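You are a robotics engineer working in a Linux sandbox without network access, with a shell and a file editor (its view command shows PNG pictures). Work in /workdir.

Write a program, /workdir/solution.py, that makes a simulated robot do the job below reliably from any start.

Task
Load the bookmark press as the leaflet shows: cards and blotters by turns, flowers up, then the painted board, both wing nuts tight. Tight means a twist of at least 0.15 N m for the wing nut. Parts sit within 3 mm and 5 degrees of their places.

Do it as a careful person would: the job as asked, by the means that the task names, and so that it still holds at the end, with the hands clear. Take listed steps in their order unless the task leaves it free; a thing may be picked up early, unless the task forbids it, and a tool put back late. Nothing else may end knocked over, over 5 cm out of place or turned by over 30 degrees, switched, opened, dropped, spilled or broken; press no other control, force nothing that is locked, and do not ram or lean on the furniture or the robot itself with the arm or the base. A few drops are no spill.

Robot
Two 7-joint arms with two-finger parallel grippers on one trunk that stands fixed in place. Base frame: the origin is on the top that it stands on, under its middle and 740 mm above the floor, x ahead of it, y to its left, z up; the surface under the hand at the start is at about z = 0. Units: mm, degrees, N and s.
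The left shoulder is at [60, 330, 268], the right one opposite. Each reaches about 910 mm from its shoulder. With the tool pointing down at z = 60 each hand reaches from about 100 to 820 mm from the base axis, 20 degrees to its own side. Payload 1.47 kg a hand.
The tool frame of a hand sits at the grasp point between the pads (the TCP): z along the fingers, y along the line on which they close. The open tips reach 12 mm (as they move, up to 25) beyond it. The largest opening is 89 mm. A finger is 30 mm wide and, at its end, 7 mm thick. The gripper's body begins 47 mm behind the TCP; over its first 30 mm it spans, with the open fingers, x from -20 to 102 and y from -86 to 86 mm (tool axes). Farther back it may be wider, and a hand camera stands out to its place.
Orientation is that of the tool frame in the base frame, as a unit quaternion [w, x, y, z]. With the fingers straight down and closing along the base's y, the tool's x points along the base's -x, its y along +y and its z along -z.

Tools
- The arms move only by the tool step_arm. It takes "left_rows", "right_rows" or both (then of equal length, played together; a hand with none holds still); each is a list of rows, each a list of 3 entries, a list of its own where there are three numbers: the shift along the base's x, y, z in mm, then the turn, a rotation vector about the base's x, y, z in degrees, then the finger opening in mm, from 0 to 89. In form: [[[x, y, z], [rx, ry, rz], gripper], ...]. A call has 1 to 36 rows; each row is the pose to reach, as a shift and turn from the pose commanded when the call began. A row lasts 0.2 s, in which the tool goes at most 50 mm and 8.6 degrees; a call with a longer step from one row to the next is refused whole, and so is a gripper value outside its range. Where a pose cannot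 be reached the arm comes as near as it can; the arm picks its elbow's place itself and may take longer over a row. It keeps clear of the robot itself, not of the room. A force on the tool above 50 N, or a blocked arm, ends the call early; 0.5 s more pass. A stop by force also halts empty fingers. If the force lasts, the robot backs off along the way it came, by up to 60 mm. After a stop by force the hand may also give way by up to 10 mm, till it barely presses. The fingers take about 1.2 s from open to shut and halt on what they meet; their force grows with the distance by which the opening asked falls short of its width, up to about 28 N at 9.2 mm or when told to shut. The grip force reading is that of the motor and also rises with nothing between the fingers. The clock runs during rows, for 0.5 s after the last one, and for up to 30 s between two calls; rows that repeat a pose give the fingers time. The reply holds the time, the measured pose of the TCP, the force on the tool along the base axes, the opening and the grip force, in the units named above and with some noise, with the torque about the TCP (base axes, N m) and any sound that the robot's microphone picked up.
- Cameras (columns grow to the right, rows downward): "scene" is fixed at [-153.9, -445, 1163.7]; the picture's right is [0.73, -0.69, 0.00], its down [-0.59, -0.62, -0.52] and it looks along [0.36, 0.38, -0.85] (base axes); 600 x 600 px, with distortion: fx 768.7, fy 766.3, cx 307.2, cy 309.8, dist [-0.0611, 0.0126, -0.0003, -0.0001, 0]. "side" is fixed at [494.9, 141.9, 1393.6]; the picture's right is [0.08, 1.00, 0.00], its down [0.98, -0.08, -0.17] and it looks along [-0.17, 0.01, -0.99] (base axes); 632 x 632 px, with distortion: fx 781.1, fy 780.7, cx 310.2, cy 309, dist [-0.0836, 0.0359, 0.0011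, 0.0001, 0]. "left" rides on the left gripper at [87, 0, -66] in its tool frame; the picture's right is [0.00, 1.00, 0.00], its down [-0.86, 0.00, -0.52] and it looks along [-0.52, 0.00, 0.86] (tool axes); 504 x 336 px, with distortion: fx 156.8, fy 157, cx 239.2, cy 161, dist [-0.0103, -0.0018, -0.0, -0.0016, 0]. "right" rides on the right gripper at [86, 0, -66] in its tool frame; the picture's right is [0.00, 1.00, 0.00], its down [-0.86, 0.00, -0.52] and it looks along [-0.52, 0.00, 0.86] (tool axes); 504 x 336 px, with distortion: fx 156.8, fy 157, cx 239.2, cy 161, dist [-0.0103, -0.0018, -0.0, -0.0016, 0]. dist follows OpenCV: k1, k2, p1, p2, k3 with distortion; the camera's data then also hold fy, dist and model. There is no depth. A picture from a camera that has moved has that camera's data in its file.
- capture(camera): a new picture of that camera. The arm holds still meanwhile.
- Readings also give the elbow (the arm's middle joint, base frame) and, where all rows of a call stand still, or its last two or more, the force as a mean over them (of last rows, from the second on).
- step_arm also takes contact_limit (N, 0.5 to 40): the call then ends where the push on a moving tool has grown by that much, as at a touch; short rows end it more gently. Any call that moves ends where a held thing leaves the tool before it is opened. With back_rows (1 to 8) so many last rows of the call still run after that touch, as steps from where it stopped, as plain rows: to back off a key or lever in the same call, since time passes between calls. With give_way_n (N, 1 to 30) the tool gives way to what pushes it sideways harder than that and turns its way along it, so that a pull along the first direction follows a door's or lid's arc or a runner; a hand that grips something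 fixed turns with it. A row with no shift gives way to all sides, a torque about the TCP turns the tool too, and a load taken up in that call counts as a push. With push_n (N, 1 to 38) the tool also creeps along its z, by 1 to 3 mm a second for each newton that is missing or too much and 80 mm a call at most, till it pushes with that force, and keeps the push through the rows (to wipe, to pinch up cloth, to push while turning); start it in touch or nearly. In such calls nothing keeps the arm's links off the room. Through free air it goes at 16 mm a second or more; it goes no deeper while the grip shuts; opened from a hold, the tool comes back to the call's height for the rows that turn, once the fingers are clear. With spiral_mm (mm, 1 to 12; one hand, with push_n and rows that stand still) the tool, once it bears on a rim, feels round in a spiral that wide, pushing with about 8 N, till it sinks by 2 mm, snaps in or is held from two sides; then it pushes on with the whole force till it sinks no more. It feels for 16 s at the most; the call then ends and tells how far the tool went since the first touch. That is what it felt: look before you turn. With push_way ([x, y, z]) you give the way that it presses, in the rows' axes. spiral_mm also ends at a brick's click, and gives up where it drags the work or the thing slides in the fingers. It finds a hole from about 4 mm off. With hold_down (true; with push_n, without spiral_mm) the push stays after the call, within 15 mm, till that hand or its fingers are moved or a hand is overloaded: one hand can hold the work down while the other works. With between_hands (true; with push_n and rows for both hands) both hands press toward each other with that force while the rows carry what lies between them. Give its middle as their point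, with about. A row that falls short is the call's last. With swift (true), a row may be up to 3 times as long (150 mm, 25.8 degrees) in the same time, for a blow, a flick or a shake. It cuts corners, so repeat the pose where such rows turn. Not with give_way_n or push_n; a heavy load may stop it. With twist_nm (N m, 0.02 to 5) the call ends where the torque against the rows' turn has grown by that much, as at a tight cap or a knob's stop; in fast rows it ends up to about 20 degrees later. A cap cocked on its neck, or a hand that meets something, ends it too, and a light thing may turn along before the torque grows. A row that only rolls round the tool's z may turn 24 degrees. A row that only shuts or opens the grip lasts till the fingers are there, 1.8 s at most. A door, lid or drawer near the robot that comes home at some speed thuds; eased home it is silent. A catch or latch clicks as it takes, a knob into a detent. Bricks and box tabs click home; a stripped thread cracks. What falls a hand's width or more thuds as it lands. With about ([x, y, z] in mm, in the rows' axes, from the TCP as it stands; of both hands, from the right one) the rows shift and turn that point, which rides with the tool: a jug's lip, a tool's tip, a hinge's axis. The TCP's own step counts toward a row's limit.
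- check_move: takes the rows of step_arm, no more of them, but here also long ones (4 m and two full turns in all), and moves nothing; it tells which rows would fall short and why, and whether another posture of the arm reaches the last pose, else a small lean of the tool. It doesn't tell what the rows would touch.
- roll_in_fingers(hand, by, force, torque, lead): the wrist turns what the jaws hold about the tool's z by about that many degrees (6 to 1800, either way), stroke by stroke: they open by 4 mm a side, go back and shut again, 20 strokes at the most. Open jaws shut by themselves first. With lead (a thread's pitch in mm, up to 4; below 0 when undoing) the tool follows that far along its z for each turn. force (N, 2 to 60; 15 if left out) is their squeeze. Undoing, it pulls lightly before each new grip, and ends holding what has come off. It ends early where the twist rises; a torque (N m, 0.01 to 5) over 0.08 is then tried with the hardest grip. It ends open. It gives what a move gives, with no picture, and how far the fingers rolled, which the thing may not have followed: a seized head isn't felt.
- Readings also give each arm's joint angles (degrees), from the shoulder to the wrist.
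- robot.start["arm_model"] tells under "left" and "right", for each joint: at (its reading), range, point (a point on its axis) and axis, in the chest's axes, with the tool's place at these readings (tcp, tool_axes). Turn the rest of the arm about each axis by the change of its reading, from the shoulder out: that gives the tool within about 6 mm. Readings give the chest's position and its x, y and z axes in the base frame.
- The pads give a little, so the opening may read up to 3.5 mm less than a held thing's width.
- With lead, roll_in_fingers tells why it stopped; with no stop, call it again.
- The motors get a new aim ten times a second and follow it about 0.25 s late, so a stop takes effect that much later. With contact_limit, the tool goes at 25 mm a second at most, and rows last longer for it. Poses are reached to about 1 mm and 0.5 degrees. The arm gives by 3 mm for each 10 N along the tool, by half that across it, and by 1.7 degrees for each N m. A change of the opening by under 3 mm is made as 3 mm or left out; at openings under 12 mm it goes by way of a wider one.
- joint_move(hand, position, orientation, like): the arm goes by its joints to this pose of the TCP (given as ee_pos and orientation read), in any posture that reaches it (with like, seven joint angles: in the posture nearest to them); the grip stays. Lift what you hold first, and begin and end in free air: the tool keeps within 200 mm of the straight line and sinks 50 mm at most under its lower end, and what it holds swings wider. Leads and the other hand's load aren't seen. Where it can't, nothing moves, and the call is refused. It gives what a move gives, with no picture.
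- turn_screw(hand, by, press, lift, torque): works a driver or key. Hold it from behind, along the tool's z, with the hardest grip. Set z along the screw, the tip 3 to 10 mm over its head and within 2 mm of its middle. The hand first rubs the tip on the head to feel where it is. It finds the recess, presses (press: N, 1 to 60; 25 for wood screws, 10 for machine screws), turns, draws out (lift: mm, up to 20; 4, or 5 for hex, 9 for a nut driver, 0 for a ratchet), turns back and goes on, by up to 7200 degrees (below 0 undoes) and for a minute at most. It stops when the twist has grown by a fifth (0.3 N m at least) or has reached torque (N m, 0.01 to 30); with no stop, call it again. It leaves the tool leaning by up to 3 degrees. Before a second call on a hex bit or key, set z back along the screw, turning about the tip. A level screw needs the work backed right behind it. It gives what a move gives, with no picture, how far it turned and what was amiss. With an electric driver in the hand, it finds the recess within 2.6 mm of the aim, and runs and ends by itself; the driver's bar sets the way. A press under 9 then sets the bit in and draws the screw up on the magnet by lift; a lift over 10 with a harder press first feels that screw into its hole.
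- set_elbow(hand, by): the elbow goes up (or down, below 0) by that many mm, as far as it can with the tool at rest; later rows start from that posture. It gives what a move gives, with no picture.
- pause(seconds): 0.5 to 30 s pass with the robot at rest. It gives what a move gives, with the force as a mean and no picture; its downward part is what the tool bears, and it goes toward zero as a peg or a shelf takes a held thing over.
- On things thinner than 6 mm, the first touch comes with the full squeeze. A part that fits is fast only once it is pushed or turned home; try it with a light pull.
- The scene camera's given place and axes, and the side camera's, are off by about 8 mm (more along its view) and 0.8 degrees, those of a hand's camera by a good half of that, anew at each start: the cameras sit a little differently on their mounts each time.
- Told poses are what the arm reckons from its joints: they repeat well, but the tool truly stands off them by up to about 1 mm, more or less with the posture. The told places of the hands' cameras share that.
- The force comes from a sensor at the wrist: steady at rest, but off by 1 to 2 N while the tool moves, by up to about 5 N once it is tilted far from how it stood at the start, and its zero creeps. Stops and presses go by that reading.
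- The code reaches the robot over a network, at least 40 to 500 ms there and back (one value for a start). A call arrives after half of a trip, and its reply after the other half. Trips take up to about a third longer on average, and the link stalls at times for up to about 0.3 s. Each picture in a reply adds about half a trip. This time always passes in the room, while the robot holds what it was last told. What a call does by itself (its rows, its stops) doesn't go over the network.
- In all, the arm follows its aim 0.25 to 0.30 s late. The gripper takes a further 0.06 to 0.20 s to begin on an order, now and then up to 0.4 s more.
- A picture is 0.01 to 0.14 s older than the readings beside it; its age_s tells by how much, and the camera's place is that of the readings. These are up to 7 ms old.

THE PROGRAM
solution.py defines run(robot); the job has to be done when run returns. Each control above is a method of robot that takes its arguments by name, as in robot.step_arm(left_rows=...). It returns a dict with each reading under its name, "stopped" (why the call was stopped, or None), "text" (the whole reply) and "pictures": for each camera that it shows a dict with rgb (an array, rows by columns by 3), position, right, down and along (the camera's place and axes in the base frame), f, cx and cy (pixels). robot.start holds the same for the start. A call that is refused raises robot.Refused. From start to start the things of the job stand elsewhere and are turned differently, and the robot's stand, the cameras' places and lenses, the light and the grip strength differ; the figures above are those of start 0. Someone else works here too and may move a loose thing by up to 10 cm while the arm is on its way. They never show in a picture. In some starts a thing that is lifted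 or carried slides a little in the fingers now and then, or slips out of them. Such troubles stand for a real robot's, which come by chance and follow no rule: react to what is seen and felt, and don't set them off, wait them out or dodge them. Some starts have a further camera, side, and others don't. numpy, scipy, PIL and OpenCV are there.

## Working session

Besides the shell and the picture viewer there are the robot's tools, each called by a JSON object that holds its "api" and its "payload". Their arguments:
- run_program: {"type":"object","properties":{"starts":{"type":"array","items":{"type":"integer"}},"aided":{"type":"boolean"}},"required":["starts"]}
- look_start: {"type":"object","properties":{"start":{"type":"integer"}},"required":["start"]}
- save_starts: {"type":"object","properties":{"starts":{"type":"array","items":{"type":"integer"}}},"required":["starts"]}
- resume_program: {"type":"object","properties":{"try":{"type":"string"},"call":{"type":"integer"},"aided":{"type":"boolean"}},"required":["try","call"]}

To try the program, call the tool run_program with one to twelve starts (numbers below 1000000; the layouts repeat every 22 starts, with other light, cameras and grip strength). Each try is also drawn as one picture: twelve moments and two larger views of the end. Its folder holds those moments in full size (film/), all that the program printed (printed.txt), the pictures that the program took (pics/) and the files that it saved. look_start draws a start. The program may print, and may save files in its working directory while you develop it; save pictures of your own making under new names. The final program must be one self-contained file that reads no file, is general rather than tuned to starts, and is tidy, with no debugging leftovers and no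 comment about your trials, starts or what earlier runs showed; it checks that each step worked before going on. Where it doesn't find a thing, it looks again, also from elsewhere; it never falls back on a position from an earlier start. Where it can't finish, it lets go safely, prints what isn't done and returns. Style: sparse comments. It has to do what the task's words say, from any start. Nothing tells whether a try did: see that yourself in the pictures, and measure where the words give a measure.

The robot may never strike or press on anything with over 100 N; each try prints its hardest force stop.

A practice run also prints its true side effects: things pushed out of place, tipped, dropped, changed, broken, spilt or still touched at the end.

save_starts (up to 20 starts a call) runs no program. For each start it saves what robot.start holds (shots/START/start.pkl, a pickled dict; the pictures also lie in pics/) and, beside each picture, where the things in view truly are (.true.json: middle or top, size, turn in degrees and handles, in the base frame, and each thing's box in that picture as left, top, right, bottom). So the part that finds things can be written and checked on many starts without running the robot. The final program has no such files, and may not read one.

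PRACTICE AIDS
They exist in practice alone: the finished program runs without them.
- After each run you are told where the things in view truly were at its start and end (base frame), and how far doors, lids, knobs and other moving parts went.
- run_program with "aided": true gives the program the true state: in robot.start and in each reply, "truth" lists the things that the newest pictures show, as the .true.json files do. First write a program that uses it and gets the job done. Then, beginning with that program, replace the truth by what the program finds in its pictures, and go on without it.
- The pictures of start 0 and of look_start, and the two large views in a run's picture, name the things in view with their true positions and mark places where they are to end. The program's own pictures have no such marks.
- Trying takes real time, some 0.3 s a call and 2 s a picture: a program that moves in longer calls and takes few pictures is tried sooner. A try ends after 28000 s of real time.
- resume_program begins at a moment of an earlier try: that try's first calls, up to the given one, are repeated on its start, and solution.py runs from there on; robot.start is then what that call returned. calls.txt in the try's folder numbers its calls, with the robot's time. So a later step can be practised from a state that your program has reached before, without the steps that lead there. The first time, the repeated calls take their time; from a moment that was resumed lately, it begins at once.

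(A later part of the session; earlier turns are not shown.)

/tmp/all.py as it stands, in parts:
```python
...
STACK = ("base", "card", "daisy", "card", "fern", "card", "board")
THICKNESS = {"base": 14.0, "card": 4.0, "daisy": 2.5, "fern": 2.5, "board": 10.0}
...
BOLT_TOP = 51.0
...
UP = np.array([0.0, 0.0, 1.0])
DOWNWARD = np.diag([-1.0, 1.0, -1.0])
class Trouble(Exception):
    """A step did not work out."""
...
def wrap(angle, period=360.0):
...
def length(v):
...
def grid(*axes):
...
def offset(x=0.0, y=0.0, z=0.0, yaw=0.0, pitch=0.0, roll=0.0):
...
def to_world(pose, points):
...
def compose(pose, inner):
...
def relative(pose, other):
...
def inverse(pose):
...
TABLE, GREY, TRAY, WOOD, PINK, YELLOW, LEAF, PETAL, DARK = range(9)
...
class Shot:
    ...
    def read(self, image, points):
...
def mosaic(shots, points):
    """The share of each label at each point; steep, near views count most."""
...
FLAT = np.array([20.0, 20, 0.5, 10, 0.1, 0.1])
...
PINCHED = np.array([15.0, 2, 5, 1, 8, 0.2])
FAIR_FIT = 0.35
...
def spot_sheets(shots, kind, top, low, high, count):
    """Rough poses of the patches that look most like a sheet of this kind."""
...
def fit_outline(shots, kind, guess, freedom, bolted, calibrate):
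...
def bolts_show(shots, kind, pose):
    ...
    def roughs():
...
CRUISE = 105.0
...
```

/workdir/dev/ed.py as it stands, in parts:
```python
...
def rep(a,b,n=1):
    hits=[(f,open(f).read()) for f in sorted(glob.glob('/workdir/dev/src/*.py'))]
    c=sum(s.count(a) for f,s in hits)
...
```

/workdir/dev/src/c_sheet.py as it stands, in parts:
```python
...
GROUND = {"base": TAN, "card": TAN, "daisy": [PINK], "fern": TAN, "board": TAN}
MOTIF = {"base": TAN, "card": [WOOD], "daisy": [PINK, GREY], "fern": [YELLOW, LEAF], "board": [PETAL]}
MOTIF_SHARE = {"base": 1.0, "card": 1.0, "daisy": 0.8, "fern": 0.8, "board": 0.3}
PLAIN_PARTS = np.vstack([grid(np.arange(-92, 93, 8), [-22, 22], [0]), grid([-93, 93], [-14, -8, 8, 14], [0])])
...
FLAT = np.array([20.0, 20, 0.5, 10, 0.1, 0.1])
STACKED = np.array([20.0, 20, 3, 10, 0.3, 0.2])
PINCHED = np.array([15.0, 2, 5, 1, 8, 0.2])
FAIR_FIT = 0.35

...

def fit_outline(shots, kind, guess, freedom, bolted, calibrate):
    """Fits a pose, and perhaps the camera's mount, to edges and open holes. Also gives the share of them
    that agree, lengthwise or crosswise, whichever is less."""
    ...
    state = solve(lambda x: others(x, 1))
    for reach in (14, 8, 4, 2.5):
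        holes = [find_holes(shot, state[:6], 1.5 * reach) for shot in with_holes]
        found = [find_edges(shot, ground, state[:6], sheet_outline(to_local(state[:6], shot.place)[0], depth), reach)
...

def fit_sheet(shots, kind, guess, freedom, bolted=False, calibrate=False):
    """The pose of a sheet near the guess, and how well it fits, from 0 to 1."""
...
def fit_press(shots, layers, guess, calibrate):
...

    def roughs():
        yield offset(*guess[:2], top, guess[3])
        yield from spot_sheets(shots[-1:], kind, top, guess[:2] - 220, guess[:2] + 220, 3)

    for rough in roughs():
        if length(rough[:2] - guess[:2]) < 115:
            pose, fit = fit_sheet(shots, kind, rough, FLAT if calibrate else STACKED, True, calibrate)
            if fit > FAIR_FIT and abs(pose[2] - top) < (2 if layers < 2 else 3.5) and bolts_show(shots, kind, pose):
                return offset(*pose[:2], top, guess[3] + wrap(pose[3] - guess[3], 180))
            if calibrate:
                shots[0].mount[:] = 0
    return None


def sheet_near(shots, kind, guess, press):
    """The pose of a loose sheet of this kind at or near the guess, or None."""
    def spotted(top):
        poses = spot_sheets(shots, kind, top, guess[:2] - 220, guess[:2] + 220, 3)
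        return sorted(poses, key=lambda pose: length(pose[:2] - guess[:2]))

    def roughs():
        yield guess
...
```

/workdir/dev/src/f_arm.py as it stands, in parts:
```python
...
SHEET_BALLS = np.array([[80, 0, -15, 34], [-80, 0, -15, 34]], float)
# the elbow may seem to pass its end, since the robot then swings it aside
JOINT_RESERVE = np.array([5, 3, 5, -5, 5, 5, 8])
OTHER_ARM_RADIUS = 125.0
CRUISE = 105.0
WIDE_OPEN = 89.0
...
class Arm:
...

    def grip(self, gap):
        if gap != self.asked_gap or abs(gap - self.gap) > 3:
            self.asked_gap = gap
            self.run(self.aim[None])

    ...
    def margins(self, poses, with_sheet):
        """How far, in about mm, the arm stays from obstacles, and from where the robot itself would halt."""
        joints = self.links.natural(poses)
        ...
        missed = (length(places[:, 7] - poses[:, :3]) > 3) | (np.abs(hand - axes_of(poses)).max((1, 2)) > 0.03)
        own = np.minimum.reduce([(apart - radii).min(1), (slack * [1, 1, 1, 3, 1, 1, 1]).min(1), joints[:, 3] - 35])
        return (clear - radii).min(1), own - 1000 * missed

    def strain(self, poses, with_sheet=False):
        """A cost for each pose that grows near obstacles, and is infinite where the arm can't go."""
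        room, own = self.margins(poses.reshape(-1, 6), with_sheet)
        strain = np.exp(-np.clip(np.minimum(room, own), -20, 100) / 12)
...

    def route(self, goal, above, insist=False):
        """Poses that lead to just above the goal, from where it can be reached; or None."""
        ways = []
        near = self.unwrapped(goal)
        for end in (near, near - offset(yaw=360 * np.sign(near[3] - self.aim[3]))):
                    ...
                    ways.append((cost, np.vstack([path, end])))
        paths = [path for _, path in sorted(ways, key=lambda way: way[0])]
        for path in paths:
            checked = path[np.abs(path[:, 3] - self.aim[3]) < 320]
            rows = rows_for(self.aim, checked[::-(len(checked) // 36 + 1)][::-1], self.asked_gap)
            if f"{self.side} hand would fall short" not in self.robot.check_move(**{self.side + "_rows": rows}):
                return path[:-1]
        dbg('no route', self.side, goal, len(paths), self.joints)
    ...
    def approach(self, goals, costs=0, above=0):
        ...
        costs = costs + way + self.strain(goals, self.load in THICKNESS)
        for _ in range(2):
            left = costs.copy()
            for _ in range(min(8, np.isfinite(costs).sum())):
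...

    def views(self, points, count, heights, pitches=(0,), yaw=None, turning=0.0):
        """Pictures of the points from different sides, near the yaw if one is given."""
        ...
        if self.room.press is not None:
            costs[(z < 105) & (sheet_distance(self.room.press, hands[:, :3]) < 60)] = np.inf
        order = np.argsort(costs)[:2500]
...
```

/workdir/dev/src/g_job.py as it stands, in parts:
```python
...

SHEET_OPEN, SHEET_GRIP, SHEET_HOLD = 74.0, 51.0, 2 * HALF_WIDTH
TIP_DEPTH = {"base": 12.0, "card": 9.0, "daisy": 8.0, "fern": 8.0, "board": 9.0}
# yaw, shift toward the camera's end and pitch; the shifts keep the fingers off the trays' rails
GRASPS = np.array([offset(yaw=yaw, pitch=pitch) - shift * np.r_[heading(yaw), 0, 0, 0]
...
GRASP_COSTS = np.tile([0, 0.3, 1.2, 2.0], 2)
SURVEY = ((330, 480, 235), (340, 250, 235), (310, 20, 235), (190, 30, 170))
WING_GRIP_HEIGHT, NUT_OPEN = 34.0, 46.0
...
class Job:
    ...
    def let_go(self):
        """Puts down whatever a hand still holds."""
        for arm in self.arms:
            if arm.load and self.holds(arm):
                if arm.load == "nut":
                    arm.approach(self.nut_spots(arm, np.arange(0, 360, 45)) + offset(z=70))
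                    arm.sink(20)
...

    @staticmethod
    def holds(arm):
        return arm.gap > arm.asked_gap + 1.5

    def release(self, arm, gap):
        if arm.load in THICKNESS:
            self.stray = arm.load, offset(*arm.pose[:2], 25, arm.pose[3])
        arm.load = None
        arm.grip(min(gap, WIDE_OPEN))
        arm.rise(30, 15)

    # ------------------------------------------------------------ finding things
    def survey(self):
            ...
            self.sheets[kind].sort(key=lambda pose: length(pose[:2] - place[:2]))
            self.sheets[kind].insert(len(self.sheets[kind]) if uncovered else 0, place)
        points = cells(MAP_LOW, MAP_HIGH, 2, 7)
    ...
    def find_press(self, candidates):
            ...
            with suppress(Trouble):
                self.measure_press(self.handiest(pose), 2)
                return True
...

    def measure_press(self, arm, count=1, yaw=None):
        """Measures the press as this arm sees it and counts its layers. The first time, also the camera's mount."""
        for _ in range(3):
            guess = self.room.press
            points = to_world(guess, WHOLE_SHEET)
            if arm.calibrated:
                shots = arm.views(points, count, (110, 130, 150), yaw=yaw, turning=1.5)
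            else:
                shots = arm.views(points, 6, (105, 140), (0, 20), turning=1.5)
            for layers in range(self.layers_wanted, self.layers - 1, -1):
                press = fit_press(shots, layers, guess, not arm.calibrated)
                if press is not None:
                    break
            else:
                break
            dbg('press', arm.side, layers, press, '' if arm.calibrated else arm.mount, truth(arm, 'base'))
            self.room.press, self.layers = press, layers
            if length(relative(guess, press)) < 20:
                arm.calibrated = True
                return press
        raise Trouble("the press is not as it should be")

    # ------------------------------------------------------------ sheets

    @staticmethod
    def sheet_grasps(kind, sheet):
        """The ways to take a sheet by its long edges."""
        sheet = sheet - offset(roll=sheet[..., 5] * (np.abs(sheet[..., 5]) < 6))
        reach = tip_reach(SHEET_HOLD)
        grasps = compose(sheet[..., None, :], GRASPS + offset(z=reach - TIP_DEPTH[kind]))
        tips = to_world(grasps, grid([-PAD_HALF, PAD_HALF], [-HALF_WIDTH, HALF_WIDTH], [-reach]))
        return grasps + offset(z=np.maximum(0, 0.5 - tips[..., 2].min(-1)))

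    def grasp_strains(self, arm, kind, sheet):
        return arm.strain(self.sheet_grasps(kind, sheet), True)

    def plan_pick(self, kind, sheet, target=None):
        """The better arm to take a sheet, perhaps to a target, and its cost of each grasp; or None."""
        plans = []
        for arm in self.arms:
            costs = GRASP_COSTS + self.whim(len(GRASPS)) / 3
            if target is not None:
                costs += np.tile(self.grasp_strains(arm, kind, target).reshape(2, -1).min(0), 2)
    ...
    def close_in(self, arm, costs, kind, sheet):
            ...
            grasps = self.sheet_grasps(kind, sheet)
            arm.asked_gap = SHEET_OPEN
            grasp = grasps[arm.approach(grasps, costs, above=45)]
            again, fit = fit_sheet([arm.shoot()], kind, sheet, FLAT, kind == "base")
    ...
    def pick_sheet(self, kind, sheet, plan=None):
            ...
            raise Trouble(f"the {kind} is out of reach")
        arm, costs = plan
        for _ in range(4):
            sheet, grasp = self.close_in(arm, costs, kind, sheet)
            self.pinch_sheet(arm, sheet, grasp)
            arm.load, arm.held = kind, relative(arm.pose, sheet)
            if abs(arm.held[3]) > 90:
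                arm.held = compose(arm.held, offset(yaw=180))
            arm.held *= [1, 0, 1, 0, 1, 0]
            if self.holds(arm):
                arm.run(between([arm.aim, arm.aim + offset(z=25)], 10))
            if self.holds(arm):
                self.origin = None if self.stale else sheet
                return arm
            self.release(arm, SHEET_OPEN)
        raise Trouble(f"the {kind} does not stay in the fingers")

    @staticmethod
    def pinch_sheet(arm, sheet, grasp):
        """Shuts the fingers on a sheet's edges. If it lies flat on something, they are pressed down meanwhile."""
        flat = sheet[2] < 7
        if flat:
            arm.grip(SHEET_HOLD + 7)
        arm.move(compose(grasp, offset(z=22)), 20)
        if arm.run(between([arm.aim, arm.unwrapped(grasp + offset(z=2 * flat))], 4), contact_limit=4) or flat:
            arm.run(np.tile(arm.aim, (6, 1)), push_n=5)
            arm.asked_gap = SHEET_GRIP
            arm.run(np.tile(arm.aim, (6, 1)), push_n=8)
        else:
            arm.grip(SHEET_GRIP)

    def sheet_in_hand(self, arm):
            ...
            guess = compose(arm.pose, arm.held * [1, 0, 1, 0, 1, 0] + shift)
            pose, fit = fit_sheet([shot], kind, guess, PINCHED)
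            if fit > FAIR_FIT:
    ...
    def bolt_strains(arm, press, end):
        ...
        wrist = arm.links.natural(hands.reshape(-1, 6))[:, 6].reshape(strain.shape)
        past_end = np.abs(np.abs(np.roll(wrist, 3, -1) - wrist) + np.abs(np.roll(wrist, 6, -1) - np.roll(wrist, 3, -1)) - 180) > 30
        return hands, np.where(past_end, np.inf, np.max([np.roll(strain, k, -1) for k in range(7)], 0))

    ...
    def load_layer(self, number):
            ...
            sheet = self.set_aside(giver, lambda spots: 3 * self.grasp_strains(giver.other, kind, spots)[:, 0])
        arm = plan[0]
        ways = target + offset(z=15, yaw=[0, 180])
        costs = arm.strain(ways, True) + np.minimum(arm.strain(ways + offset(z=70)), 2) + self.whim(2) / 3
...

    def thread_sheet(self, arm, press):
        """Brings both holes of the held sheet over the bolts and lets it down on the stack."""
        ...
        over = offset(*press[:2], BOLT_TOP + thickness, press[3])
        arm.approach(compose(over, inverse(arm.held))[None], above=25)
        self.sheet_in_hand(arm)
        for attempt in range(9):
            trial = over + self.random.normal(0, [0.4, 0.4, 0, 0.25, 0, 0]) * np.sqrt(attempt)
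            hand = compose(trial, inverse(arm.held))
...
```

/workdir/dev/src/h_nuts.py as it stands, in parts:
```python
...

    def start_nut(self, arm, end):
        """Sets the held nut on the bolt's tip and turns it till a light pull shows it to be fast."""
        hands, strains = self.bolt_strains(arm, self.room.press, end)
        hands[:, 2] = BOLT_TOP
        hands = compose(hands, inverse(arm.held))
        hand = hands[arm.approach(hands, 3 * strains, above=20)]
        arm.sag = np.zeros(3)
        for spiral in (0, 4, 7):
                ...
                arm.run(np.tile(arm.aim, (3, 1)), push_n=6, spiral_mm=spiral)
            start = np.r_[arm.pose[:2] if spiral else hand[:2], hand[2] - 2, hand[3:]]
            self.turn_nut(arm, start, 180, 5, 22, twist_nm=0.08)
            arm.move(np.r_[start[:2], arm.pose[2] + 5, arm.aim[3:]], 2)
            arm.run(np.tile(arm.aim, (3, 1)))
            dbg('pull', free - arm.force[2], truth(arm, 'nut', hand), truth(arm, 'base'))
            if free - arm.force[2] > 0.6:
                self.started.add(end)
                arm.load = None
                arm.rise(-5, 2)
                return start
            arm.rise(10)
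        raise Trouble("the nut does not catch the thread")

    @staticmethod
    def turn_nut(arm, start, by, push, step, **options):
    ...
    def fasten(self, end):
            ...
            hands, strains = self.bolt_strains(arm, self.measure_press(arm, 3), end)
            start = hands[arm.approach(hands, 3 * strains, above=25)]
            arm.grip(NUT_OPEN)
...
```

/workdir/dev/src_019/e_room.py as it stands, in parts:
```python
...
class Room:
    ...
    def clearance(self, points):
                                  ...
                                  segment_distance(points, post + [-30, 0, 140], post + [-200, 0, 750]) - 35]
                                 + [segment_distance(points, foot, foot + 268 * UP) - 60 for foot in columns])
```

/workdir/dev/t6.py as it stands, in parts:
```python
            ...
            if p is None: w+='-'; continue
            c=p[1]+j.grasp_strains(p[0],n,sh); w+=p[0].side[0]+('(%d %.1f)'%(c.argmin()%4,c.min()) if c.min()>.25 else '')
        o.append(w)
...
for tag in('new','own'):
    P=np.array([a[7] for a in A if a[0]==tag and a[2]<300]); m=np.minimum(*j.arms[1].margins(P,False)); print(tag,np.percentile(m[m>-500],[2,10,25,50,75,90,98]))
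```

```bash
cd /workdir && dev/o.sh 021_start7 'STEP layer 4' 0 330 | grep -v 'raised\|^fit card\|^fit fern 2 \[ *29[12]\|88\.[0-9] \[\|^bolts\|^press\|^room\|^reset' | cut -c1-140 | uniq -w 12 | head -90
```

```text
STEP layer 4 (fern) real 324
fit fern 1 [293.19 151.61 24.12 161.94 0.12 -0. ] 0.94 1.0 0.0
fit fern 2 [305.59 -77.97 20.56 85.57 0.12 0.54] 0.87 1.0 1.0
sheet [305.59 -77.97 20.56 85.57 0.12 0.54] ('T', [305.0, -78.0, 19.0], -94.0, 0)
  r 326.9 [305.3 -72.9 78.9 -94.46 -0.16 0.01] 73.9 [-0.2, -0.3, 0.3] 0.0    #49
fit fern 1 [305.57 -77.85 20.54 85.55 0.12 0.53] 0.82 1.0 1.0
  r 328.3 [304.9 -73.2 56.2 -94.3 -0.16 0.01] 73.9 [-0.1, -0.1, 0.1] 0.01   
  r 330.1 [305.5 -73.5 34.5 -94.3 -0.16 0.01] 73.9 [0.0, -0.1, 0.2] 0.0 {'cl': 4}  
  r 332.0 [305.5 -73.4 34.6 -94.3 -0.16 0.01] 56.0 [-0.2, -0.2, 0.8] 0.0   
  r 333.4 [305. -72.9 59.2 -94.3 -0.24 0.09] 56.0 [0.0, -0.2, -0.1] 0.0   
  r 335.5 [ 320.9 5.9 115.1 -131.44 -0.45 0.17] 50.4 [0.0, 0.1, 0.1] -0.01  STOP 8: the held thing left the tool
TROUBLE the right hand did not arrive (STOP 8: the held thing left the tool
  r 336.7 [ 321. 6.1 115.1 -131.33 -0.3 0.11] 68.3 [-0.1, -0.4, 0.2] -0.01   
  r 337.7 [ 320.6 6.1 144.9 -131.33 -0.2 0.16] 68.3 [-0.2, 0.1, -0.3] 0.0   
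  r 341.9 [ 385.5 -513.9 330.1 150.2 0.28 0.16] 68.3 [-0.1, 0.3, 0.2] -0.01   
survey True {'fern': [[316.0, -32.0, 64.0], [321.0, 6.0, -131.0]], 'card': [[216.0, 528.0, 88.0]], 'board': [[360.0, -316.0, 0.0]]}
fit fern 1 [293.3 151.59 24.35 161.93 0.11 -0. ] 0.96 1.0 0.0
fit fern 2 [312.87 -33.48 21.02 64.4 -0.02 -1.19] 0.86 1.0 0.94
sheet [312.87 -33.48 21.02 64.4 -0.02 -1.19] ('T', [312.0, -34.0, 19.0], -115.0, 0)
  r 404.7 [ 313.8 -28.3 79.8 -115.32 -0.06 0.1 ] 73.9 [-0.3, -0.1, 0.0] -0.01    #63
fit fern 1 [312.97 -33.47 20.9 64.36 -0.01 -1.19] 0.83 1.0 1.0
  r 406.1 [ 314.7 -29.4 56.9 -115.42 -0.1 -0.06] 73.9 [0.0, 0.3, -0.1] 0.01   
  r 408.2 [ 314.6 -29.4 35.9 -115.42 -0.06 0.1 ] 73.9 [0.0, 0.1, 0.7] 0.01 {'cl': 4} STOP 6: touch
  r 410.6 [ 314.9 -29. 36. -115.42 -0.06 0.1 ] 73.6 [-0.5, -0.8, 3.4] 0.01 {'push_n': 5}  
  r 413.0 [ 314.9 -28.1 40.6 -115.32 0.32 -0.07] 56.0 [0.5, 1.9, 4.3] -0.05 {'push_n': 8}  
  r 414.2 [ 313.8 -29.4 62.8 -115.42 0.19 0.12] 56.0 [0.2, -0.1, -0.1] 0.0   
  r 418.2 [298.6 150. 97.6 161.94 0.64 -0.33] 56.0 [0.0, 0.1, 0.0] 0.0    #64
fit fern 1 [293.6 151.24 77.46 161.68 0.11 -0.34] 1.0 1.0 0.42
TROUBLE the fern is askew in the fingers
  r 422.6 [ 314.8 -27.6 65.2 -115.73 0.35 1.17] 56.0 [0.2, -0.1, 0.2] -0.01   
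  r 424.4 [ 314.7 -28.3 50.6 -115.73 0.19 1.2 ] 49.3 [0.0, 0.2, 0.1] 0.0 {'cl': 3} STOP 6: the held thing left the tool
  r 425.6 [ 314.8 -28.3 50.6 -115.73 0.29 1.26] 73.6 [-0.1, 0.1, 0.1] 0.0   
  r 426.7 [ 314.5 -28.5 80.5 -115.83 0.29 1.26] 73.6 [0.1, 0.0, -0.4] 0.0   
  r 430.4 [ 385.3 -515.8 329.6 149.87 0.05 -0.25] 73.6 [-0.4, 0.1, 0.1] -0.01   
survey True {'fern': [[308.0, -32.0, 64.0]], 'card': [[216.0, 528.0, 88.0]], 'board': [[356.0, -316.0, 0.0]]}
fit fern 1 [292.43 151.31 24.24 162.34 -0.01 -0. ] 0.96 1.0 0.0
fit fern 2 [307. -30.64 20.13 64.49 -0.2 0.63] 0.86 1.0 1.0
sheet [307. -30.64 20.13 64.49 -0.2 0.63] ('T', [307.0, -31.0, 19.0], -116.0, 0)
  l 489.2 [305.2 -34.7 79.3 64.68 -0.22 0.13] 73.9 [0.6, -0.4, 1.0] 0.01    #78
fit fern 1 [306.91 -30.83 20.24 64.45 -0.23 0.62] 0.89 1.0 1.0
  l 490.6 [305.3 -33.9 56.2 64.52 -0.22 0.13] 73.9 [0.7, -0.1, 0.2] 0.01   
  l 492.8 [305.8 -34.1 35.3 64.52 -0.09 0.35] 73.9 [-0.4, 0.2, 1.4] 0.01 {'cl': 4} STOP 6: touch
  l 494.6 [306.1 -34.3 35.1 64.27 -0.12 0.19] 74.8 [-0.6, 1.5, 5.9] -0.03 {'push_n': 5}  
  l 497.1 [307. -37.2 39.8 64.42 0.06 -0.1 ] 56.0 [0.8, -2.5, 8.2] 0.1 {'push_n': 8}  
  l 498.3 [304.8 -33.9 59.8 64.42 -0.1 -0.06] 56.0 [0.2, -0.1, -0.1] 0.01   
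  l 503.1 [297.1 150.1 96.6 162.39 0.17 -0.37] 56.0 [0.2, 0.0, 0.2] 0.01    #79
fit fern 1 [294.2 150.96 76.87 162.43 0.14 -0.36] 1.0 1.0 0.19
TROUBLE the fern is askew in the fingers
  l 508.5 [304. -36.8 63.9 64.27 0.01 0.41] 56.0 [0.2, -0.3, 0.6] 0.01   
  l 511.1 [304.5 -36.2 40.1 64.42 0.11 0.47] 56.0 [0.4, -0.1, 0.8] 0.02 {'cl': 3} STOP 9: touch
  l 512.3 [304.5 -36.3 40. 64.42 0.11 0.47] 74.5 [0.3, -0.2, 0.6] 0.02   
  l 513.3 [304.1 -36.1 70.1 64.27 0.07 0.32] 74.5 [0.6, -0.1, 0.4] 0.01   
  l 518.8 [ 330.1 600.2 329.9 -135.23 -0.02 -0.26] 74.5 [0.3, -0.6, 0.0] 0.01   
survey True {'fern': [[308.0, -32.0, 64.0]], 'card': [[216.0, 528.0, 88.0]], 'board': [[360.0, -316.0, 0.0]]}
fit fern 1 [292.45 151.6 23.63 162.29 0.01 -0. ] 0.96 1.0 0.0
fit fern 2 [306.21 -32.61 21.1 64.49 0.37 -1.91] 0.88 1.0 0.95
sheet [306.21 -32.61 21.1 64.49 0.37 -1.91] ('T', [306.0, -33.0, 19.0], -116.0, 0)
  l 582.5 [ 307.8 -29.1 79.9 -115.73 -0.38 0.17] 73.9 [0.4, -0.1, 0.5] 0.02    #93
fit fern 1 [306.21 -32.29 20.92 64.44 0.36 -1.91] 0.89 1.0 1.0
  l 583.9 [ 308.3 -28.9 56.3 -115.73 -0.38 0.17] 73.9 [0.5, 0.1, 0.8] 0.01   
  l 585.7 [ 308.5 -29. 35.4 -115.73 -0.38 0.17] 73.9 [0.5, 0.3, 0.6] 0.02 {'cl': 4}  
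  l 587.7 [ 309.1 -30.6 39.8 -115.74 -0.85 0.28] 56.0 [-1.0, 0.5, 10.4] -0.06   
  l 589.0 [ 308. -29. 60.2 -115.42 -0.7 -0.17] 56.0 [0.5, -0.1, 0.3] 0.01   
  l 593.2 [295.2 151.4 97.1 162.05 -0.43 0.18] 56.0 [0.6, -0.1, 0.2] 0.02    #94
fit fern 1 [291.66 152.13 77.48 162.13 -0.23 0.19] 0.98 1.0 0.3
TROUBLE the fern is askew in the fingers
  l 598.6 [304.8 -35. 64.7 64.52 0.2 -2.04] 56.0 [0.3, 0.0, 0.1] 0.02   
  l 601.2 [304.7 -34.6 40.6 64.58 0.24 -1.88] 56.0 [0.6, -0.1, 1.2] 0.02 {'cl': 3} STOP 9: touch
  l 602.8 [304.7 -34.6 40.6 64.58 0.24 -1.88] 74.5 [0.6, -0.1, 0.8] 0.02   
  l 603.9 [304.6 -35. 70.7 64.58 0.3 -1.98] 74.5 [0.5, 0.0, 0.3] 0.02   
  l 610.0 [ 330.6 598.9 330.1 -135.33 -0.3 0.12] 74.5 [0.5, -0.4, 0.5] 0.02   
fit fern 2 [293.57 151.9 25.87 162.1 -0.08 -0.05] 0.91 1.0 0.0
survey True {'fern': [[308.0, -32.0, 64.0]], 'card': [[216.0, 528.0, 88.0]], 'board': [[360.0, -316.0, 0.0]]}
fit fern 1 [292.75 151.69 25.58 161.94 0.09 0.02] 0.94 1.0 0.0
fit fern 2 [307.43 -30.57 20.48 64.21 4.05 -2.33] 0.85 1.0 0.82
sheet [307.43 -30.57 20.48 64.21 4.05 -2.33] ('T', [307.0, -31.0, 19.0], 65.0, 4)
  r 672.2 [ 309.3 -25.5 78.9 -115.83 -4.07 0.02] 73.9 [-0.1, -0.1, 0.1] 0.01    #108
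fit fern 1 [307.72 -30.63 20.52 64.14 4.05 -2.33] 0.81 1.0 0.99
  r 673.7 [ 309.9 -25.2 55.6 -115.93 -4.07 0.02] 73.9 [-0.2, -0.1, -0.4] 0.01   
  r 675.8 [ 309.6 -25.9 36.7 -115.93 -4.01 -0.08] 73.9 [-0.2, 0.0, 0.7] 0.01 {'cl': 4} STOP 6: touch
  r 677.6 [ 310.2 -25.7 35.9 -115.94 -3.9 0.4 ] 74.5 [-0.6, -1.8, 4.7] -0.07 {'push_n': 5}  
  r 680.5 [ 313.1 -24.5 42.5 -116.08 -3.69 -0.14] 49.3 [2.2, -0.8, 7.3] -0.01 {'push_n': 8}  
  r 682.5 [ 312.9 -25.1 43. -116.08 -3.73 -0.3 ] 73.6 [-0.1, -0.2, 0.1] 0.0   
  r 683.5 [ 309.6 -25.7 68.3 -115.67 -4.11 -0.15] 73.6 [0.1, 0.1, -0.2] 0.0   
fit fern 2 [306.2 -28.13 21.35 64. 3.84 -2.58] 0.84 1.0 0.87
sheet [306.2 -28.13 21.35 64. 3.84 -2.58] ('T', [306.0, -29.0, 19.0], 64.0, 4)
  r 689.7 [ 308.2 -23.4 79.9 -116.25 -3.97 0.09] 73.6 [-0.2, -0.3, -0.3] -0.01    #111
fit fern 1 [306.31 -28.03 21.13 63.96 3.84 -2.58] 0.85 1.0 1.0
  r 691.0 [ 308.8 -22.2 56.3 -115.84 -3.87 0.14] 73.6 [-0.1, -0.1, 0.0] 0.01   
  r 693.1 [ 308.8 -24.1 36.9 -115.84 -3.78 0.2 ] 73.6 [-0.6, -0.3, 1.2] 0.01 {'cl': 4} STOP 6: touch
```

```bash
cd /workdir && grep -A1 'l 142.6\|l 234.4' runs/021_start8/out.txt | cut -c1-150; n=$(grep -n 'r 1388.4' runs/021_start8/out.txt | cut -d: -f1); sed -n $((n-12)),${n}p runs/021_start8/out.txt | cut -c1-150; grep -n ' 14[2-5]\.[0-9]' runs/021_start8/calls.txt | head; cat > /tmp/t.py <<'E'
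exec(open('dev/data.py').read())
class R: Refused=IOError
r=R(); r.start=pickle.load(open(f'shots/8/start.pkl','rb')); j=Job(r); L=j.arms[0]
for p in offset(232,[218,218,227,227],[40,24,58,24],[94,94,-85,-85]): print(L.links.natural(p[None]),L.margins(p[None],True))
E
python /tmp/t.py; grep -h '^  elbow' runs/021*/out.txt | tr -d '[]' | awk '{print $4, $11}' | python -c "
import sys,numpy as np
a=np.loadtxt(sys.stdin); print(np.percentile(abs(a[:,0]),[25,50,75,90,99]),np.percentile(a[:,1],[25,50,75,90,99]))"
```

```text
  l 142.6 [231.9 219.1 67.7 94.46 -0.08 -0.08] 73.6 [0.1, -0.2, 0.8] 0.01   
  elbow [ 20.3 -42.6 20.2 179.9 20. 42.6 -65.1] [28.1 44.92 5.1 ]
--
  l 234.4 [231.2 227.3 67.6 -85.54 0.16 0.01] 73.6 [0.1, 0.5, 0.7] 0.0   
  elbow [ 22.7 -43.9 13.8 181.1 13.9 42.8 116.9] [18.48 31.47 2.44]
  r 1370.7 [ 505.5 -291.3 33.3 164.6 -0.18 0.37] 49.6 [-0.4, -0.7, 0.3] 0.03   
  r 1372.5 [ 506.1 -291.3 34. 164.6 -0.2 0.26] 2.8 [0.5, -1.3, 2.3] 0.02   
taken [ 0.56 0.03 -34. 0. -0. 0. ] ('T', [506.0, -291.0, 10.0], -15.0, 0)
  r 1373.7 [ 505.3 -291.3 63.2 164.71 -0.2 0.26] 2.8 [-0.1, -0.9, 0.3] 0.02   
  r 1376.8 [ 397.2 -86. 105.3 -116.24 0.01 0.41] 2.8 [0.0, -1.0, 0.1] 0.03   
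  r 1379.8 [278.6 137.1 104.3 -29.91 -0.11 0.03] 2.8 [-0.1, -1.0, 0.1] 0.02   
  elbow [ 79.3 49.3 -28.2 70. -157.1 -66.1 80.2] [ -12.68 -117.94 107.54]
  raised [ 74.1 47.7 -17.8 69.4 -165.6 -64.9 85.7] [278.8 137.2 104.8 -30.02 -0.08 0.14]
  r 1381.9 [279.2 137.6 91.9 -30.02 -0.08 0.14] 2.8 [-0.1, -0.7, 0.5] 0.02   
  r 1383.1 [279.1 137.6 92.1 -30.02 -0.08 0.14] 2.8 [0.0, -0.9, 0.6] 0.02   
  r 1386.0 [279.3 137. 82.9 -30.02 0.09 0.33] 2.8 [-0.2, -0.3, 0.7] 0.04 {'contact_limit': 3} stopped in row 12 (right hand): the force on the tool ch
on bolt [ 0.18 -0.33 -2.1 -0.02 0.09 0.33] ('T', [280.0, 137.0, 58.0], 150.0, 0) ('T', [281.0, 219.0, 25.0], 89.0, 0)
  r 1388.4 [ 279.1 137.5 82.5 -152.12 -0.22 -0.06] 2.8 [-0.7, -3.0, 3.2] 0.05 {'push_n': 5, 'twist_nm': 0.08}  ['right hand out of reach, approached a
119:119 142.6 s step_arm
120:120 142.7 s capture
121:121 143.8 s step_arm
122:122 144.9 s step_arm
[[ 33.07 -31.67   0.   181.71  -0.    29.97 -52.92]] (array([15.3]), array([12.88]))
[[ 33.07 -25.03   0.   181.97  -0.    23.06 -52.92]] (array([13.97]), array([12.08]))
[[ 30.92 -40.12   0.   181.86   0.    38.26 125.92]] (array([14.49]), array([12.42]))
[[ 30.92 -26.58   0.   182.92  -0.    23.66 125.92]] (array([9.2]), array([9.24]))
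[ 17.9    34.1    45.5    63.72  150.964] [  0.41     3.38    14.27    36.31   107.0416]
```

```bash
cd /workdir && python - <<'E'
exec(open('dev/ed.py').read())
# vision
rep('''STACKED = np.array([20.0, 20, 3, 10, 0.3, 0.2])
''','''STACKED = np.array([20.0, 20, 3, 10, 0.3, 0.2])
KNOWN = np.array([3.0, 3, 2, 2, 0.3, 0.2])
''')
rep("    for reach in (14, 8, 4, 2.5):\n","    for reach in (14, 8, 4, 2.5)[2 * (freedom is KNOWN):]:\n")
rep('"fern": [YELLOW, LEAF], "board"','"fern": [YELLOW, LEAF, TRAY], "board"')
rep('"fern": 0.8,','"fern": 0.6,')
cut('''    def roughs():
        yield offset(*guess[:2], top, guess[3])''','def sheet_near(','''    def roughs():
        if not calibrate:
            yield offset(*guess[:2], top, guess[3]), KNOWN
        yield offset(*guess[:2], top, guess[3]), FLAT
        for pose in spot_sheets(shots, kind, top, guess[:2] - 220, guess[:2] + 220, 3):
            if length(pose[:2] - guess[:2]) < 115:
                yield pose, FLAT

    low, high = top - (2.5 if layers == 1 else 4.5), top + (1.5 if layers == 0 else 4.5)
    for rough, freedom in roughs():
        if freedom is FLAT:
            rough = fit_outline(shots, kind, rough, FLAT, True, calibrate)[0]
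        pose, fit = fit_sheet(shots, kind, rough, KNOWN, True)
        if fit > FAIR_FIT and low < pose[2] < high and bolts_show(shots, kind, pose):
            return offset(*pose[:2], top, guess[3] + wrap(pose[3] - guess[3], 180))
        if calibrate:
            shots[0].mount[:] = 0
    return None


''')
rep('STACKED = np.array([20.0, 20, 3, 10, 0.3, 0.2])\n','')
rep("pose, fit = fit_sheet([shot], kind, guess, PINCHED)","pose, fit = fit_outline([shot], kind, guess, PINCHED)")
rep("def fit_outline(shots, kind, guess, freedom, bolted, calibrate):","def fit_outline(shots, kind, guess, freedom, bolted=False, calibrate=False):")
rep("def fit_sheet(shots, kind, guess, freedom, bolted=False, calibrate=False):","def fit_sheet(shots, kind, guess, freedom, bolted=False):")
rep("fit_outline(shots, kind, guess, freedom, bolted, calibrate)\n    plain","fit_outline(shots, kind, guess, freedom, bolted)\n    plain")

# arms
rep("foot + 268 * UP) - 60 for foot","foot + 268 * UP) - np.clip(45 + z / 4, 60, 74) for foot")
rep('''# the elbow may seem to pass its end, since the robot then swings it aside
JOINT_RESERVE = np.array([5, 3, 5, -5, 5, 5, 8])''','''JOINT_RESERVE = np.array([5, 3, 5, 1, 5, 5, 10])''')
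rep("CRUISE = 105.0","CRUISE, SHEET_CRUISE = 105.0, 85.0")
rep("(slack * [1, 1, 1, 3, 1, 1, 1]).min(1), joints[:, 3] - 35])","(slack * [1, 1, 1, 6, 1, 1, 1]).min(1),\n                                 joints[:, 3] - 35, 2 * joints[:, 5] + 10])")
rep('''        return (clear - radii).min(1), own - 1000 * missed
''','''        return (clear - radii).min(1), own - 1000 * missed, joints
''')
rep("room, own = self.margins(poses.reshape","room, own, _ = self.margins(poses.reshape")
rep('''        """How far, in about mm, the arm stays from obstacles, and from where the robot itself would halt."""''','''        """How far, in about mm, the arm stays from obstacles and from where it would halt; and its joints."""''')
cut('''        ways = []
        near = self.unwrapped(goal)''','''        paths = [path for _''','''        ways, with_sheet = [], self.load in THICKNESS
        cruise = SHEET_CRUISE if with_sheet else CRUISE
        near = self.unwrapped(goal)
        for end in (near, near - offset(yaw=360 * np.sign(near[3] - self.aim[3]))):
            first, last = (p + offset(z=max(0, cruise - p[2])) for p in (self.aim, end + offset(z=above)))
            out, back = (offset(350, *p[1:4]) for p in (first, last))
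            for vias in ([], [out], [back], [out, back]):
                path = between([self.aim, first, *vias, last, end + offset(z=above)], 45)
                room, own, joints = self.margins(np.vstack([self.pose, path]), with_sheet)
                wrist = np.unwrap(np.r_[self.joints[6], joints[:, 6]], period=360)
                if insist or room.min() > min(0, room[0]) - 10:
                    cost = 5 * np.exp(-np.maximum(-30, own) / 15).sum() + 5 * np.exp(-room / 8).sum()
                    ways.append((cost + len(path) + 300 * (abs(wrist[-1]) > 180), np.vstack([path, end])))
''')
cut('''        for _ in range(2):
            left = costs.copy()''','    def views(','''        for _ in range(3):
            k, path = self.cheapest_route(goals, costs.copy(), above)
            if path is not None:
                self.follow(path)
                if self.mend_posture():
                    return k
            self.unwind()
        raise Trouble(f"the {self.side} hand finds no way there")

    def cheapest_route(self, goals, costs, above):
        for _ in range(min(8, np.isfinite(costs).sum())):
            k = costs.argmin()
            path = self.route(goals[k], above)
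            if path is not None:
                return k, path
            costs += 2 * (length(relative(goals[k], goals)) < 25)
            costs[k] = np.inf
        return None, None

    def mend_posture(self):
        """Raises the elbow; tells whether the joints of an upright hand are then as planned."""
        _, own, planned = self.margins(self.pose[None], False)
        now, best = self.links.forward(np.vstack([self.joints, planned]))[0][:, 3, 2]
        dbg('  elbow', self.joints, best - now)
        if best - now > 8 and own[0] > 10:
            with suppress(self.robot.Refused):
                self.note(self.robot.set_elbow(hand=self.side, by=float(best - now)))
                dbg('  raised', self.joints, self.pose)
        return length(self.pose[4:]) > 10 or np.abs(self.joints - planned).max() < 90

    def unwind(self):
        """Brings the joints back to their usual posture, high over the middle of the table."""
        pose = offset(345, 45 * self.sign, 330, 135 * self.sign)
        self.run(self.route(pose, 0, insist=True))
        dbg('unwind', self.side, self.joints)
        if length(self.pose[:3] - pose[:3]) < 50:
            self.set_joints(self.links.natural(pose[None])[0])

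    def set_joints(self, joints):
        change = np.abs(joints - self.joints).max()
        stages = np.linspace(self.joints, joints, int(change / 50 + 0.5) + 1)[1:]
        for stage in stages:
            places, _, hand = self.links.forward(stage[None])
            x, y, z, w = Rotation.from_matrix(hand[0] @ DOWNWARD).as_quat().tolist()
            with suppress(self.robot.Refused):
                self.note(self.robot.joint_move(hand=self.side, position=places[0, 7].tolist(),
                                                orientation=[w, x, y, z], like=stage.tolist()))
            dbg('  joints', stage, self.joints)

    def park(self):
        if length(relative(self.rest, self.pose)) > 15:
            if abs(self.joints[4]) > 100:
                self.unwind()
            self.run(self.route(self.rest, 0, insist=True))
            if abs(self.joints[4]) < 60 and length(self.pose[:3] - self.rest[:3]) < 50:
                self.set_joints(self.rest_joints)

''')
rep("costs[(z < 105) & (sheet","costs[(z < 75 + pitch) & (sheet")

# job
rep("SHEET_OPEN, SHEET_GRIP, SHEET_HOLD = 74.0,","SHEET_OPEN, SHEET_GRIP, SHEET_HOLD = 66.0,")
cut("# yaw, shift toward","SURVEY = ",'''# grasps in a sheet's frame: both ways round, from its middle toward the camera's end, the last one leaning
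GRASPS = compose(offset(yaw=[[0], [180]]), offset(np.r_[-4:-75:-10, -74], pitch=[0] * 8 + [-20])).reshape(-1, 6)
GRASP_COSTS = length(GRASPS[:, :2]) / 60 - GRASPS[:, 4] / 25
''')
rep('''        for arm in self.arms:
            if arm.load and self.holds(arm):''','''        for arm in self.arms:
            if arm.load:
                arm.stay(3)
            if arm.load and self.holds(arm):''')
rep('''    def grip(self, gap):''','''    def stay(self, rows, **options):
        self.run(np.tile(self.aim, (rows, 1)), **options)

    def grip(self, gap):''')
rep("            self.run(self.aim[None])","            self.stay(1)")
import re
for f in glob.glob('dev/src/*.py'):
    s=open(f).read(); open(f,'w').write(re.sub(r'arm\.run\(np\.tile\(arm\.aim, \((\d), 1\)\)',r'arm.stay(\1',s))
rep('''            self.sheets[kind].insert(len(self.sheets[kind]) if uncovered else 0, place)''','''            self.sheets[kind] = self.sheets[kind] + [place] if uncovered else [self.room.press + offset(z=8)]''')
rep("def measure_press(self, arm, count=1, yaw=None):","def measure_press(self, arm, count=2, yaw=None):")
rep("self.measure_press(self.handiest(pose), 2)","self.measure_press(self.handiest(pose))")
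rep('''                shots = arm.views(points, count, (110, 130, 150), yaw=yaw, turning=1.5)
            else:
                shots = arm.views(points, 6, (105, 140), (0, 20), turning=1.5)''','''                shots = arm.views(points, count, (110, 130, 150), yaw=yaw, turning=1.5 * (yaw is None))
            else:
                shots = arm.views(points, 3, (190,), (0, 20), turning=1.5) + arm.views(points, 4, (75,), turning=1.5)''')
rep('''            arm.asked_gap = SHEET_OPEN
            grasp = grasps[arm.approach(grasps, costs, above=45)]''','''            prints = to_world(grasps, grid(np.arange(-18, 19, 3), [-41, -34, 34, 41], [-17]))
            blocked = mosaic(shots, prints)[..., [WOOD, YELLOW, PINK]].sum(-1).mean(-1) * (THICKNESS[kind] < 5)
            arm.asked_gap = SHEET_OPEN
            grasp = grasps[arm.approach(grasps, costs + np.minimum(10 * blocked, 1.5), above=45)]
            dbg('grasp', relative(sheet, grasp), blocked)''')
rep('''        if flat:
            arm.grip(SHEET_HOLD + 7)
''','')
cut('''        arm = plan[0]
        ways = target''','''    def thread_sheet(''','''        arm, costs = plan
        press = self.sight_press(arm)
        wrists = arm.links.natural(np.vstack([press, self.sheet_grasps(kind, sheet)]))[:, 6]
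        self.pick_sheet(kind, sheet, (arm, costs + np.abs(wrists[1:] - wrists[0]) / 300))
        self.sheets[kind].pop(0)
        self.thread_sheet(arm, press)
        self.measure_press(arm, yaw=arm.pose[3])
        if self.layers < number:
            raise Trouble(f"the {kind} is not on the stack")
        self.stray = None

    def sight_press(self, arm):
        """Measures the press from as near as the camera sees a held sheet, so that the errors of both cancel."""
        flips, lookout = offset(yaw=[0, 180]), offset(-4, 0, 20)
        hands = compose(self.room.press + flips, lookout)
        costs = (arm.strain(hands, True) + np.minimum(arm.strain(hands + offset(z=70)), 2)
                 + np.abs(arm.links.natural(hands)[:, 6]) / 300 + self.whim(2) / 3)
        flip = flips[costs.argmin()]
        if self.stale:
            return self.room.press + flip
        press = self.measure_press(arm, yaw=hands[costs.argmin(), 3]) + flip
        hand = compose(press, lookout)
        arm.approach(hand[None], above=80 - hand[2])
        arm.sink(hand[2], 5)
        seen, fit = fit_outline([arm.shoot()], STACK[self.layers], press, KNOWN, True)
        dbg('sight', relative(press, seen), fit)
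        return offset(*seen[:2], press[2], seen[3]) if fit > FAIR_FIT else press

''')
rep("inverse(arm.held))[None], above=25)","inverse(arm.held))[None], above=15)")
rep("[0.4, 0.4, 0, 0.25, 0, 0]","[0.5, 0.5, 0, 0.25, 0, 0]")
rep('''        past_end = np.abs(np.abs(np.roll(wrist, 3, -1) - wrist) + np.abs(np.roll(wrist, 6, -1) - np.roll(wrist, 3, -1)) - 180) > 30
        return hands, np.where(past_end, np.inf, np.max([np.roll(strain, k, -1) for k in range(7)], 0))''','''        midway = np.abs(np.roll(wrist, 3, -1))
        return hands, np.max([np.roll(strain, k, -1) for k in range(7)], 0) + np.where(midway < 75, midway / 1000, np.inf)''')
rep('''        hands, strains = self.bolt_strains(arm, self.room.press, end)
        hands[:, 2] = BOLT_TOP
        hands = compose(hands, inverse(arm.held))
        hand = hands[arm.approach(hands, 3 * strains, above=20)]
''','''        hands, strains = self.bolt_strains(arm, self.room.press, end)
        hands[:, 2] = BOLT_TOP
        hand = self.go_over_bolt(arm, compose(hands, inverse(arm.held)), strains)
''')
rep('''    def start_nut(self''','''    @staticmethod
    def go_over_bolt(arm, hands, strains):
        """Goes above one of the poses from which a half turn is free; returns it."""
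        for _ in range(3):
            k = arm.approach(hands, 3 * strains, above=22)
            if arm.can_follow(hands[k] + offset(z=-4, yaw=np.arange(3, -184, -31))):
                return hands[k]
            strains[k] = np.inf
        raise Trouble(f"the {arm.side} hand has no room to turn")

    def start_nut(self''')
rep("start = hands[arm.approach(hands, 3 * strains, above=25)]","start = self.go_over_bolt(arm, hands, strains)")
rep('''            checked = path[np.abs(path[:, 3] - self.aim[3]) < 320]
            rows = rows_for(self.aim, checked[::-(len(checked) // 36 + 1)][::-1], self.asked_gap)
            if f"{self.side} hand would fall short" not in self.robot.check_move(**{self.side + "_rows": rows}):
                return path[:-1]''','''            if self.can_follow(path):
                return path[:-1]''')
rep('''    def route(self''','''    def can_follow(self, path):
        path = path + (self.unwrapped(path[0]) - path[0])
        checked = path[np.abs(path[:, 3] - self.aim[3]) < 320]
        rows = rows_for(self.aim, checked[::-(len(checked) // 36 + 1)][::-1], self.asked_gap)
        return f"{self.side} hand would fall short" not in self.robot.check_move(**{self.side + "_rows": rows})

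    def route(self''')
rep('''            start = np.r_[arm.pose[:2] if spiral else hand[:2], hand[2] - 2, hand[3:]]
''','''            start = np.r_[arm.pose[:2] if spiral else hand[:2], hand[2] - 2, hand[3:]]
            arm.load = None
            self.started.add(end)
''')
rep('''                self.started.add(end)
                arm.load = None
                arm.rise(-5, 2)
                return start
            arm.rise(10)
''','''                arm.rise(-5, 2)
                return start
            arm.load = "nut"
            self.started.remove(end)
            arm.rise(10)
''')
E
sed -i 's/m=np.minimum(\*j.arms\[1\].margins(P,False))/m=np.minimum(*j.arms[1].margins(P,False)[:2])/; s/c.argmin()%4/c.argmin()%9/' dev/t6.py; python dev/t6.py; grep -h '^pull\|^on bolt' runs/021*/out.txt | cut -c1-110;  grep -h '^tighten' runs/021_start{4,6,20}/out.txt | awk '{printf "%.2f(%s) ",$2,$7}'
```

```text
0 [313. 151. -97.] 0.03 [[0.0, 0.0], [0.0, 0.0]] b:l c:l(5 1.2)ll d:r f:r b:r
1 [ 350.  131. -116.] 0.03 [[0.0, 0.0], [0.0, 0.0]] b:l c:l(2 0.7)ll d:r f:r b:r
2 [324.  97.  17.] 0.02 [[0.0, 0.0], [0.0, 0.0]] b:l c:l(1 0.5)ll d:r f:r b:r
3 [ 305.  145. -171.] 0.03 [[0.0, 0.0], [0.0, 0.0]] b:l c:l(0 0.4)ll d:r f:r b:r
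4 [406. 124. 168.] 1.31 [[0.7, 0.7], [0.0, 0.0]] b:r(1 0.4) c:r(3 1.0)ll d:r f:r b:r
5 [ 72. 130.   1.] inf [[inf, 0.6], [0.2, 0.2]] b:r(0 0.3) c:l(3 0.8)ll d:r f:r b:r
6 [121. 191.  21.] inf [[inf, inf], [inf, inf]] b:l(8 2.3) c:l(1 0.6)ll d:r f:r b:r
7 [292. 150. -17.] 0.16 [[0.3, 0.1], [0.0, 0.0]] b:l c:l(2 0.5)ll d:r f:r b:r(0 0.3)
8 [231. 222.  94.] inf [[0.0, 0.0], [inf, 1.2]] b:r c:lll d:r f:r b:r(0 0.5)
9 [ 175. -132.    6.] 0.96 [[0.7, inf], [0.0, 0.0]] b:r(0 0.3) c:lll d:r f:r b:r
10 [209. 113.  24.] 0.1 [[0.2, 0.1], [0.0, 0.0]] b:l c:l(4 1.0)ll d:r f:r b:r
11 [242. 171. -86.] 0.27 [[2.7, 0.2], [0.0, 0.0]] b:l c:lll d:r f:r b:r
12 [259. 121. 178.] 0.06 [[0.0, 0.0], [0.0, 0.1]] b:l c:l(1 0.4)ll d:r f:r b:r(1 0.5)
13 [229. -92.  41.] 0.26 [[0.2, 0.4], [0.0, 0.0]] b:r c:rll d:r f:r b:r
14 [226. 199.  21.] inf [[inf, inf], [0.0, 0.0]] b:r c:lll d:r f:r b:l
15 [ 388. -115. -149.] 0.25 [[0.1, 0.1], [0.0, 0.0]] b:r c:lll d:r f:r b:r
16 [ 380.  106. -110.] 0.03 [[0.0, 0.0], [0.0, 0.0]] b:l c:l(7 2.0)ll d:r f:r b:r
17 [275. 200. -30.] inf [[inf, inf], [0.0, 0.0]] b:l c:l(2 0.6)ll d:r f:r b:r
18 [ 349. -154.   91.] 0.03 [[0.0, 0.0], [0.0, 0.0]] b:r c:lll d:r f:r b:r
19 [373. 144. 126.] 0.42 [[0.2, 0.2], [0.0, 0.0]] b:l c:l(3 0.9)ll d:r f:r b:r
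20 [289.  62.  15.] 0.02 [[0.0, 0.0], [0.0, 0.0]] b:l c:r(3 1.3)ll d:r f:r b:r
21 [ 374.  243. -144.] 0.09 [[0.0, inf], [0.0, 0.0]] b:l c:l(1 0.4)ll d:r f:r b:l(0 0.3)
[array([-44.96, -18.84,  -0.  , 119.23,  -0.  ,  79.61,   0.04]), array([-29.66, -20.32,   0.  , 120.51,  -0.  ,  79.82,   0.34])]
new [-45.49 -34.26 -18.4   -9.99  -2.47   3.66  11.81]
own [-61.47 -58.9  -53.86 -40.47 -19.01 -10.61   4.73]
on bolt [-0.24 -0.93 -2.5 -0.13 -0.14 -0.08] ('T', [209.0, 42.0, 58.0], 150.0, 0) ('T', [288.0, 62.0, 25.0], 1
pull 2.3 ('T', [209.0, 43.0, 62.0], -30.0, 2) ('T', [288.0, 62.0, 28.0], 14.0, 2)
on bolt [-0.06 0.29 -2.2 -0.34 -0.05 -0.25] ('T', [368.0, 81.0, 58.0], -150.0, 0) ('T', [288.0, 62.0, 25.0], 1
pull 2.9000000000000004 ('T', [369.0, 81.0, 62.0], 30.0, 2) ('T', [290.0, 62.0, 28.0], 13.0, 2)
on bolt [-0.22 0.03 -2.1 -0.13 0.14 0.08] ('T', [284.0, 121.0, 58.0], 150.0, 0) ('T', [364.0, 104.0, 25.0], 16
pull 2.6999999999999997 ('T', [284.0, 121.0, 61.0], -30.0, 1) ('T', [363.0, 103.0, 27.0], 168.0, 1)
on bolt [-0.12 0.07 -2.3 -0.16 -0.1 0.06] ('T', [446.0, 102.0, 58.0], -60.0, 0) ('T', [364.0, 112.0, 25.0], 17
pull 2.9 ('T', [445.0, 102.0, 61.0], 120.0, 1) ('T', [364.0, 112.0, 27.0], 173.0, 1)
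on bolt [ 0.29 0.07 -2.3 -0.02 -0.02 0.36] ('T', [317.0, 160.0, 58.0], 150.0, 0) ('T', [240.0, 131.0, 25.0], 2
pull 2.8 ('T', [316.0, 160.0, 61.0], -30.0, 1) ('T', [240.0, 132.0, 27.0], 20.0, 1)
on bolt [-0.11 -0.4 -2. -0.13 -0.11 0.03] ('T', [164.0, 99.0, 59.0], 150.0, 1) ('T', [240.0, 129.0, 26.0], 22.
pull 1.9 ('T', [163.0, 101.0, 62.0], -30.0, 1) ('T', [239.0, 130.0, 28.0], 21.0, 1)
on bolt [-0.39 0.2 -2.2 0.16 -0.07 0.36] ('T', [280.0, 302.0, 58.0], 60.0, 0) ('T', [266.0, 221.0, 25.0], 80.0
pull 2.8 ('T', [281.0, 303.0, 61.0], -120.0, 2) ('T', [266.0, 223.0, 28.0], 79.0, 2)
on bolt [ 0.18 -0.33 -2.1 -0.02 0.09 0.33] ('T', [280.0, 137.0, 58.0], 150.0, 0) ('T', [281.0, 219.0, 25.0], 8
-0.01(66.0,) 0.01(58.0,) 0.01(50.0,) 0.02(42.0,) 0.03(34.0,) 0.16(133.0,) 0.20(125.0,) 0.23(117.0,) 0.30(109.0,) 0.03(-101.0,) 0.03(-109.0,) 0.03(-117.0,) 0.03(-125.0,) 0.03(-133.0,) 0.19(-89.0,) 0.23(-97.0,) 0.25(-105.0,) 0.30(-113.0,) 0.12(134.0,) 0.16(126.0,) 0.18(118.0,) 0.23(110.0,) 0.31(103.0,) 0.26(121.0,) 0.30(113.0,) 0.12(133.0,) 0.15(125.0,) 0.15(117.0,) 0.28(110.0,) 0.11(-171.0,) 0.17(-179.0,) 0.23(173.0,) 0.32(165.0,) 
```

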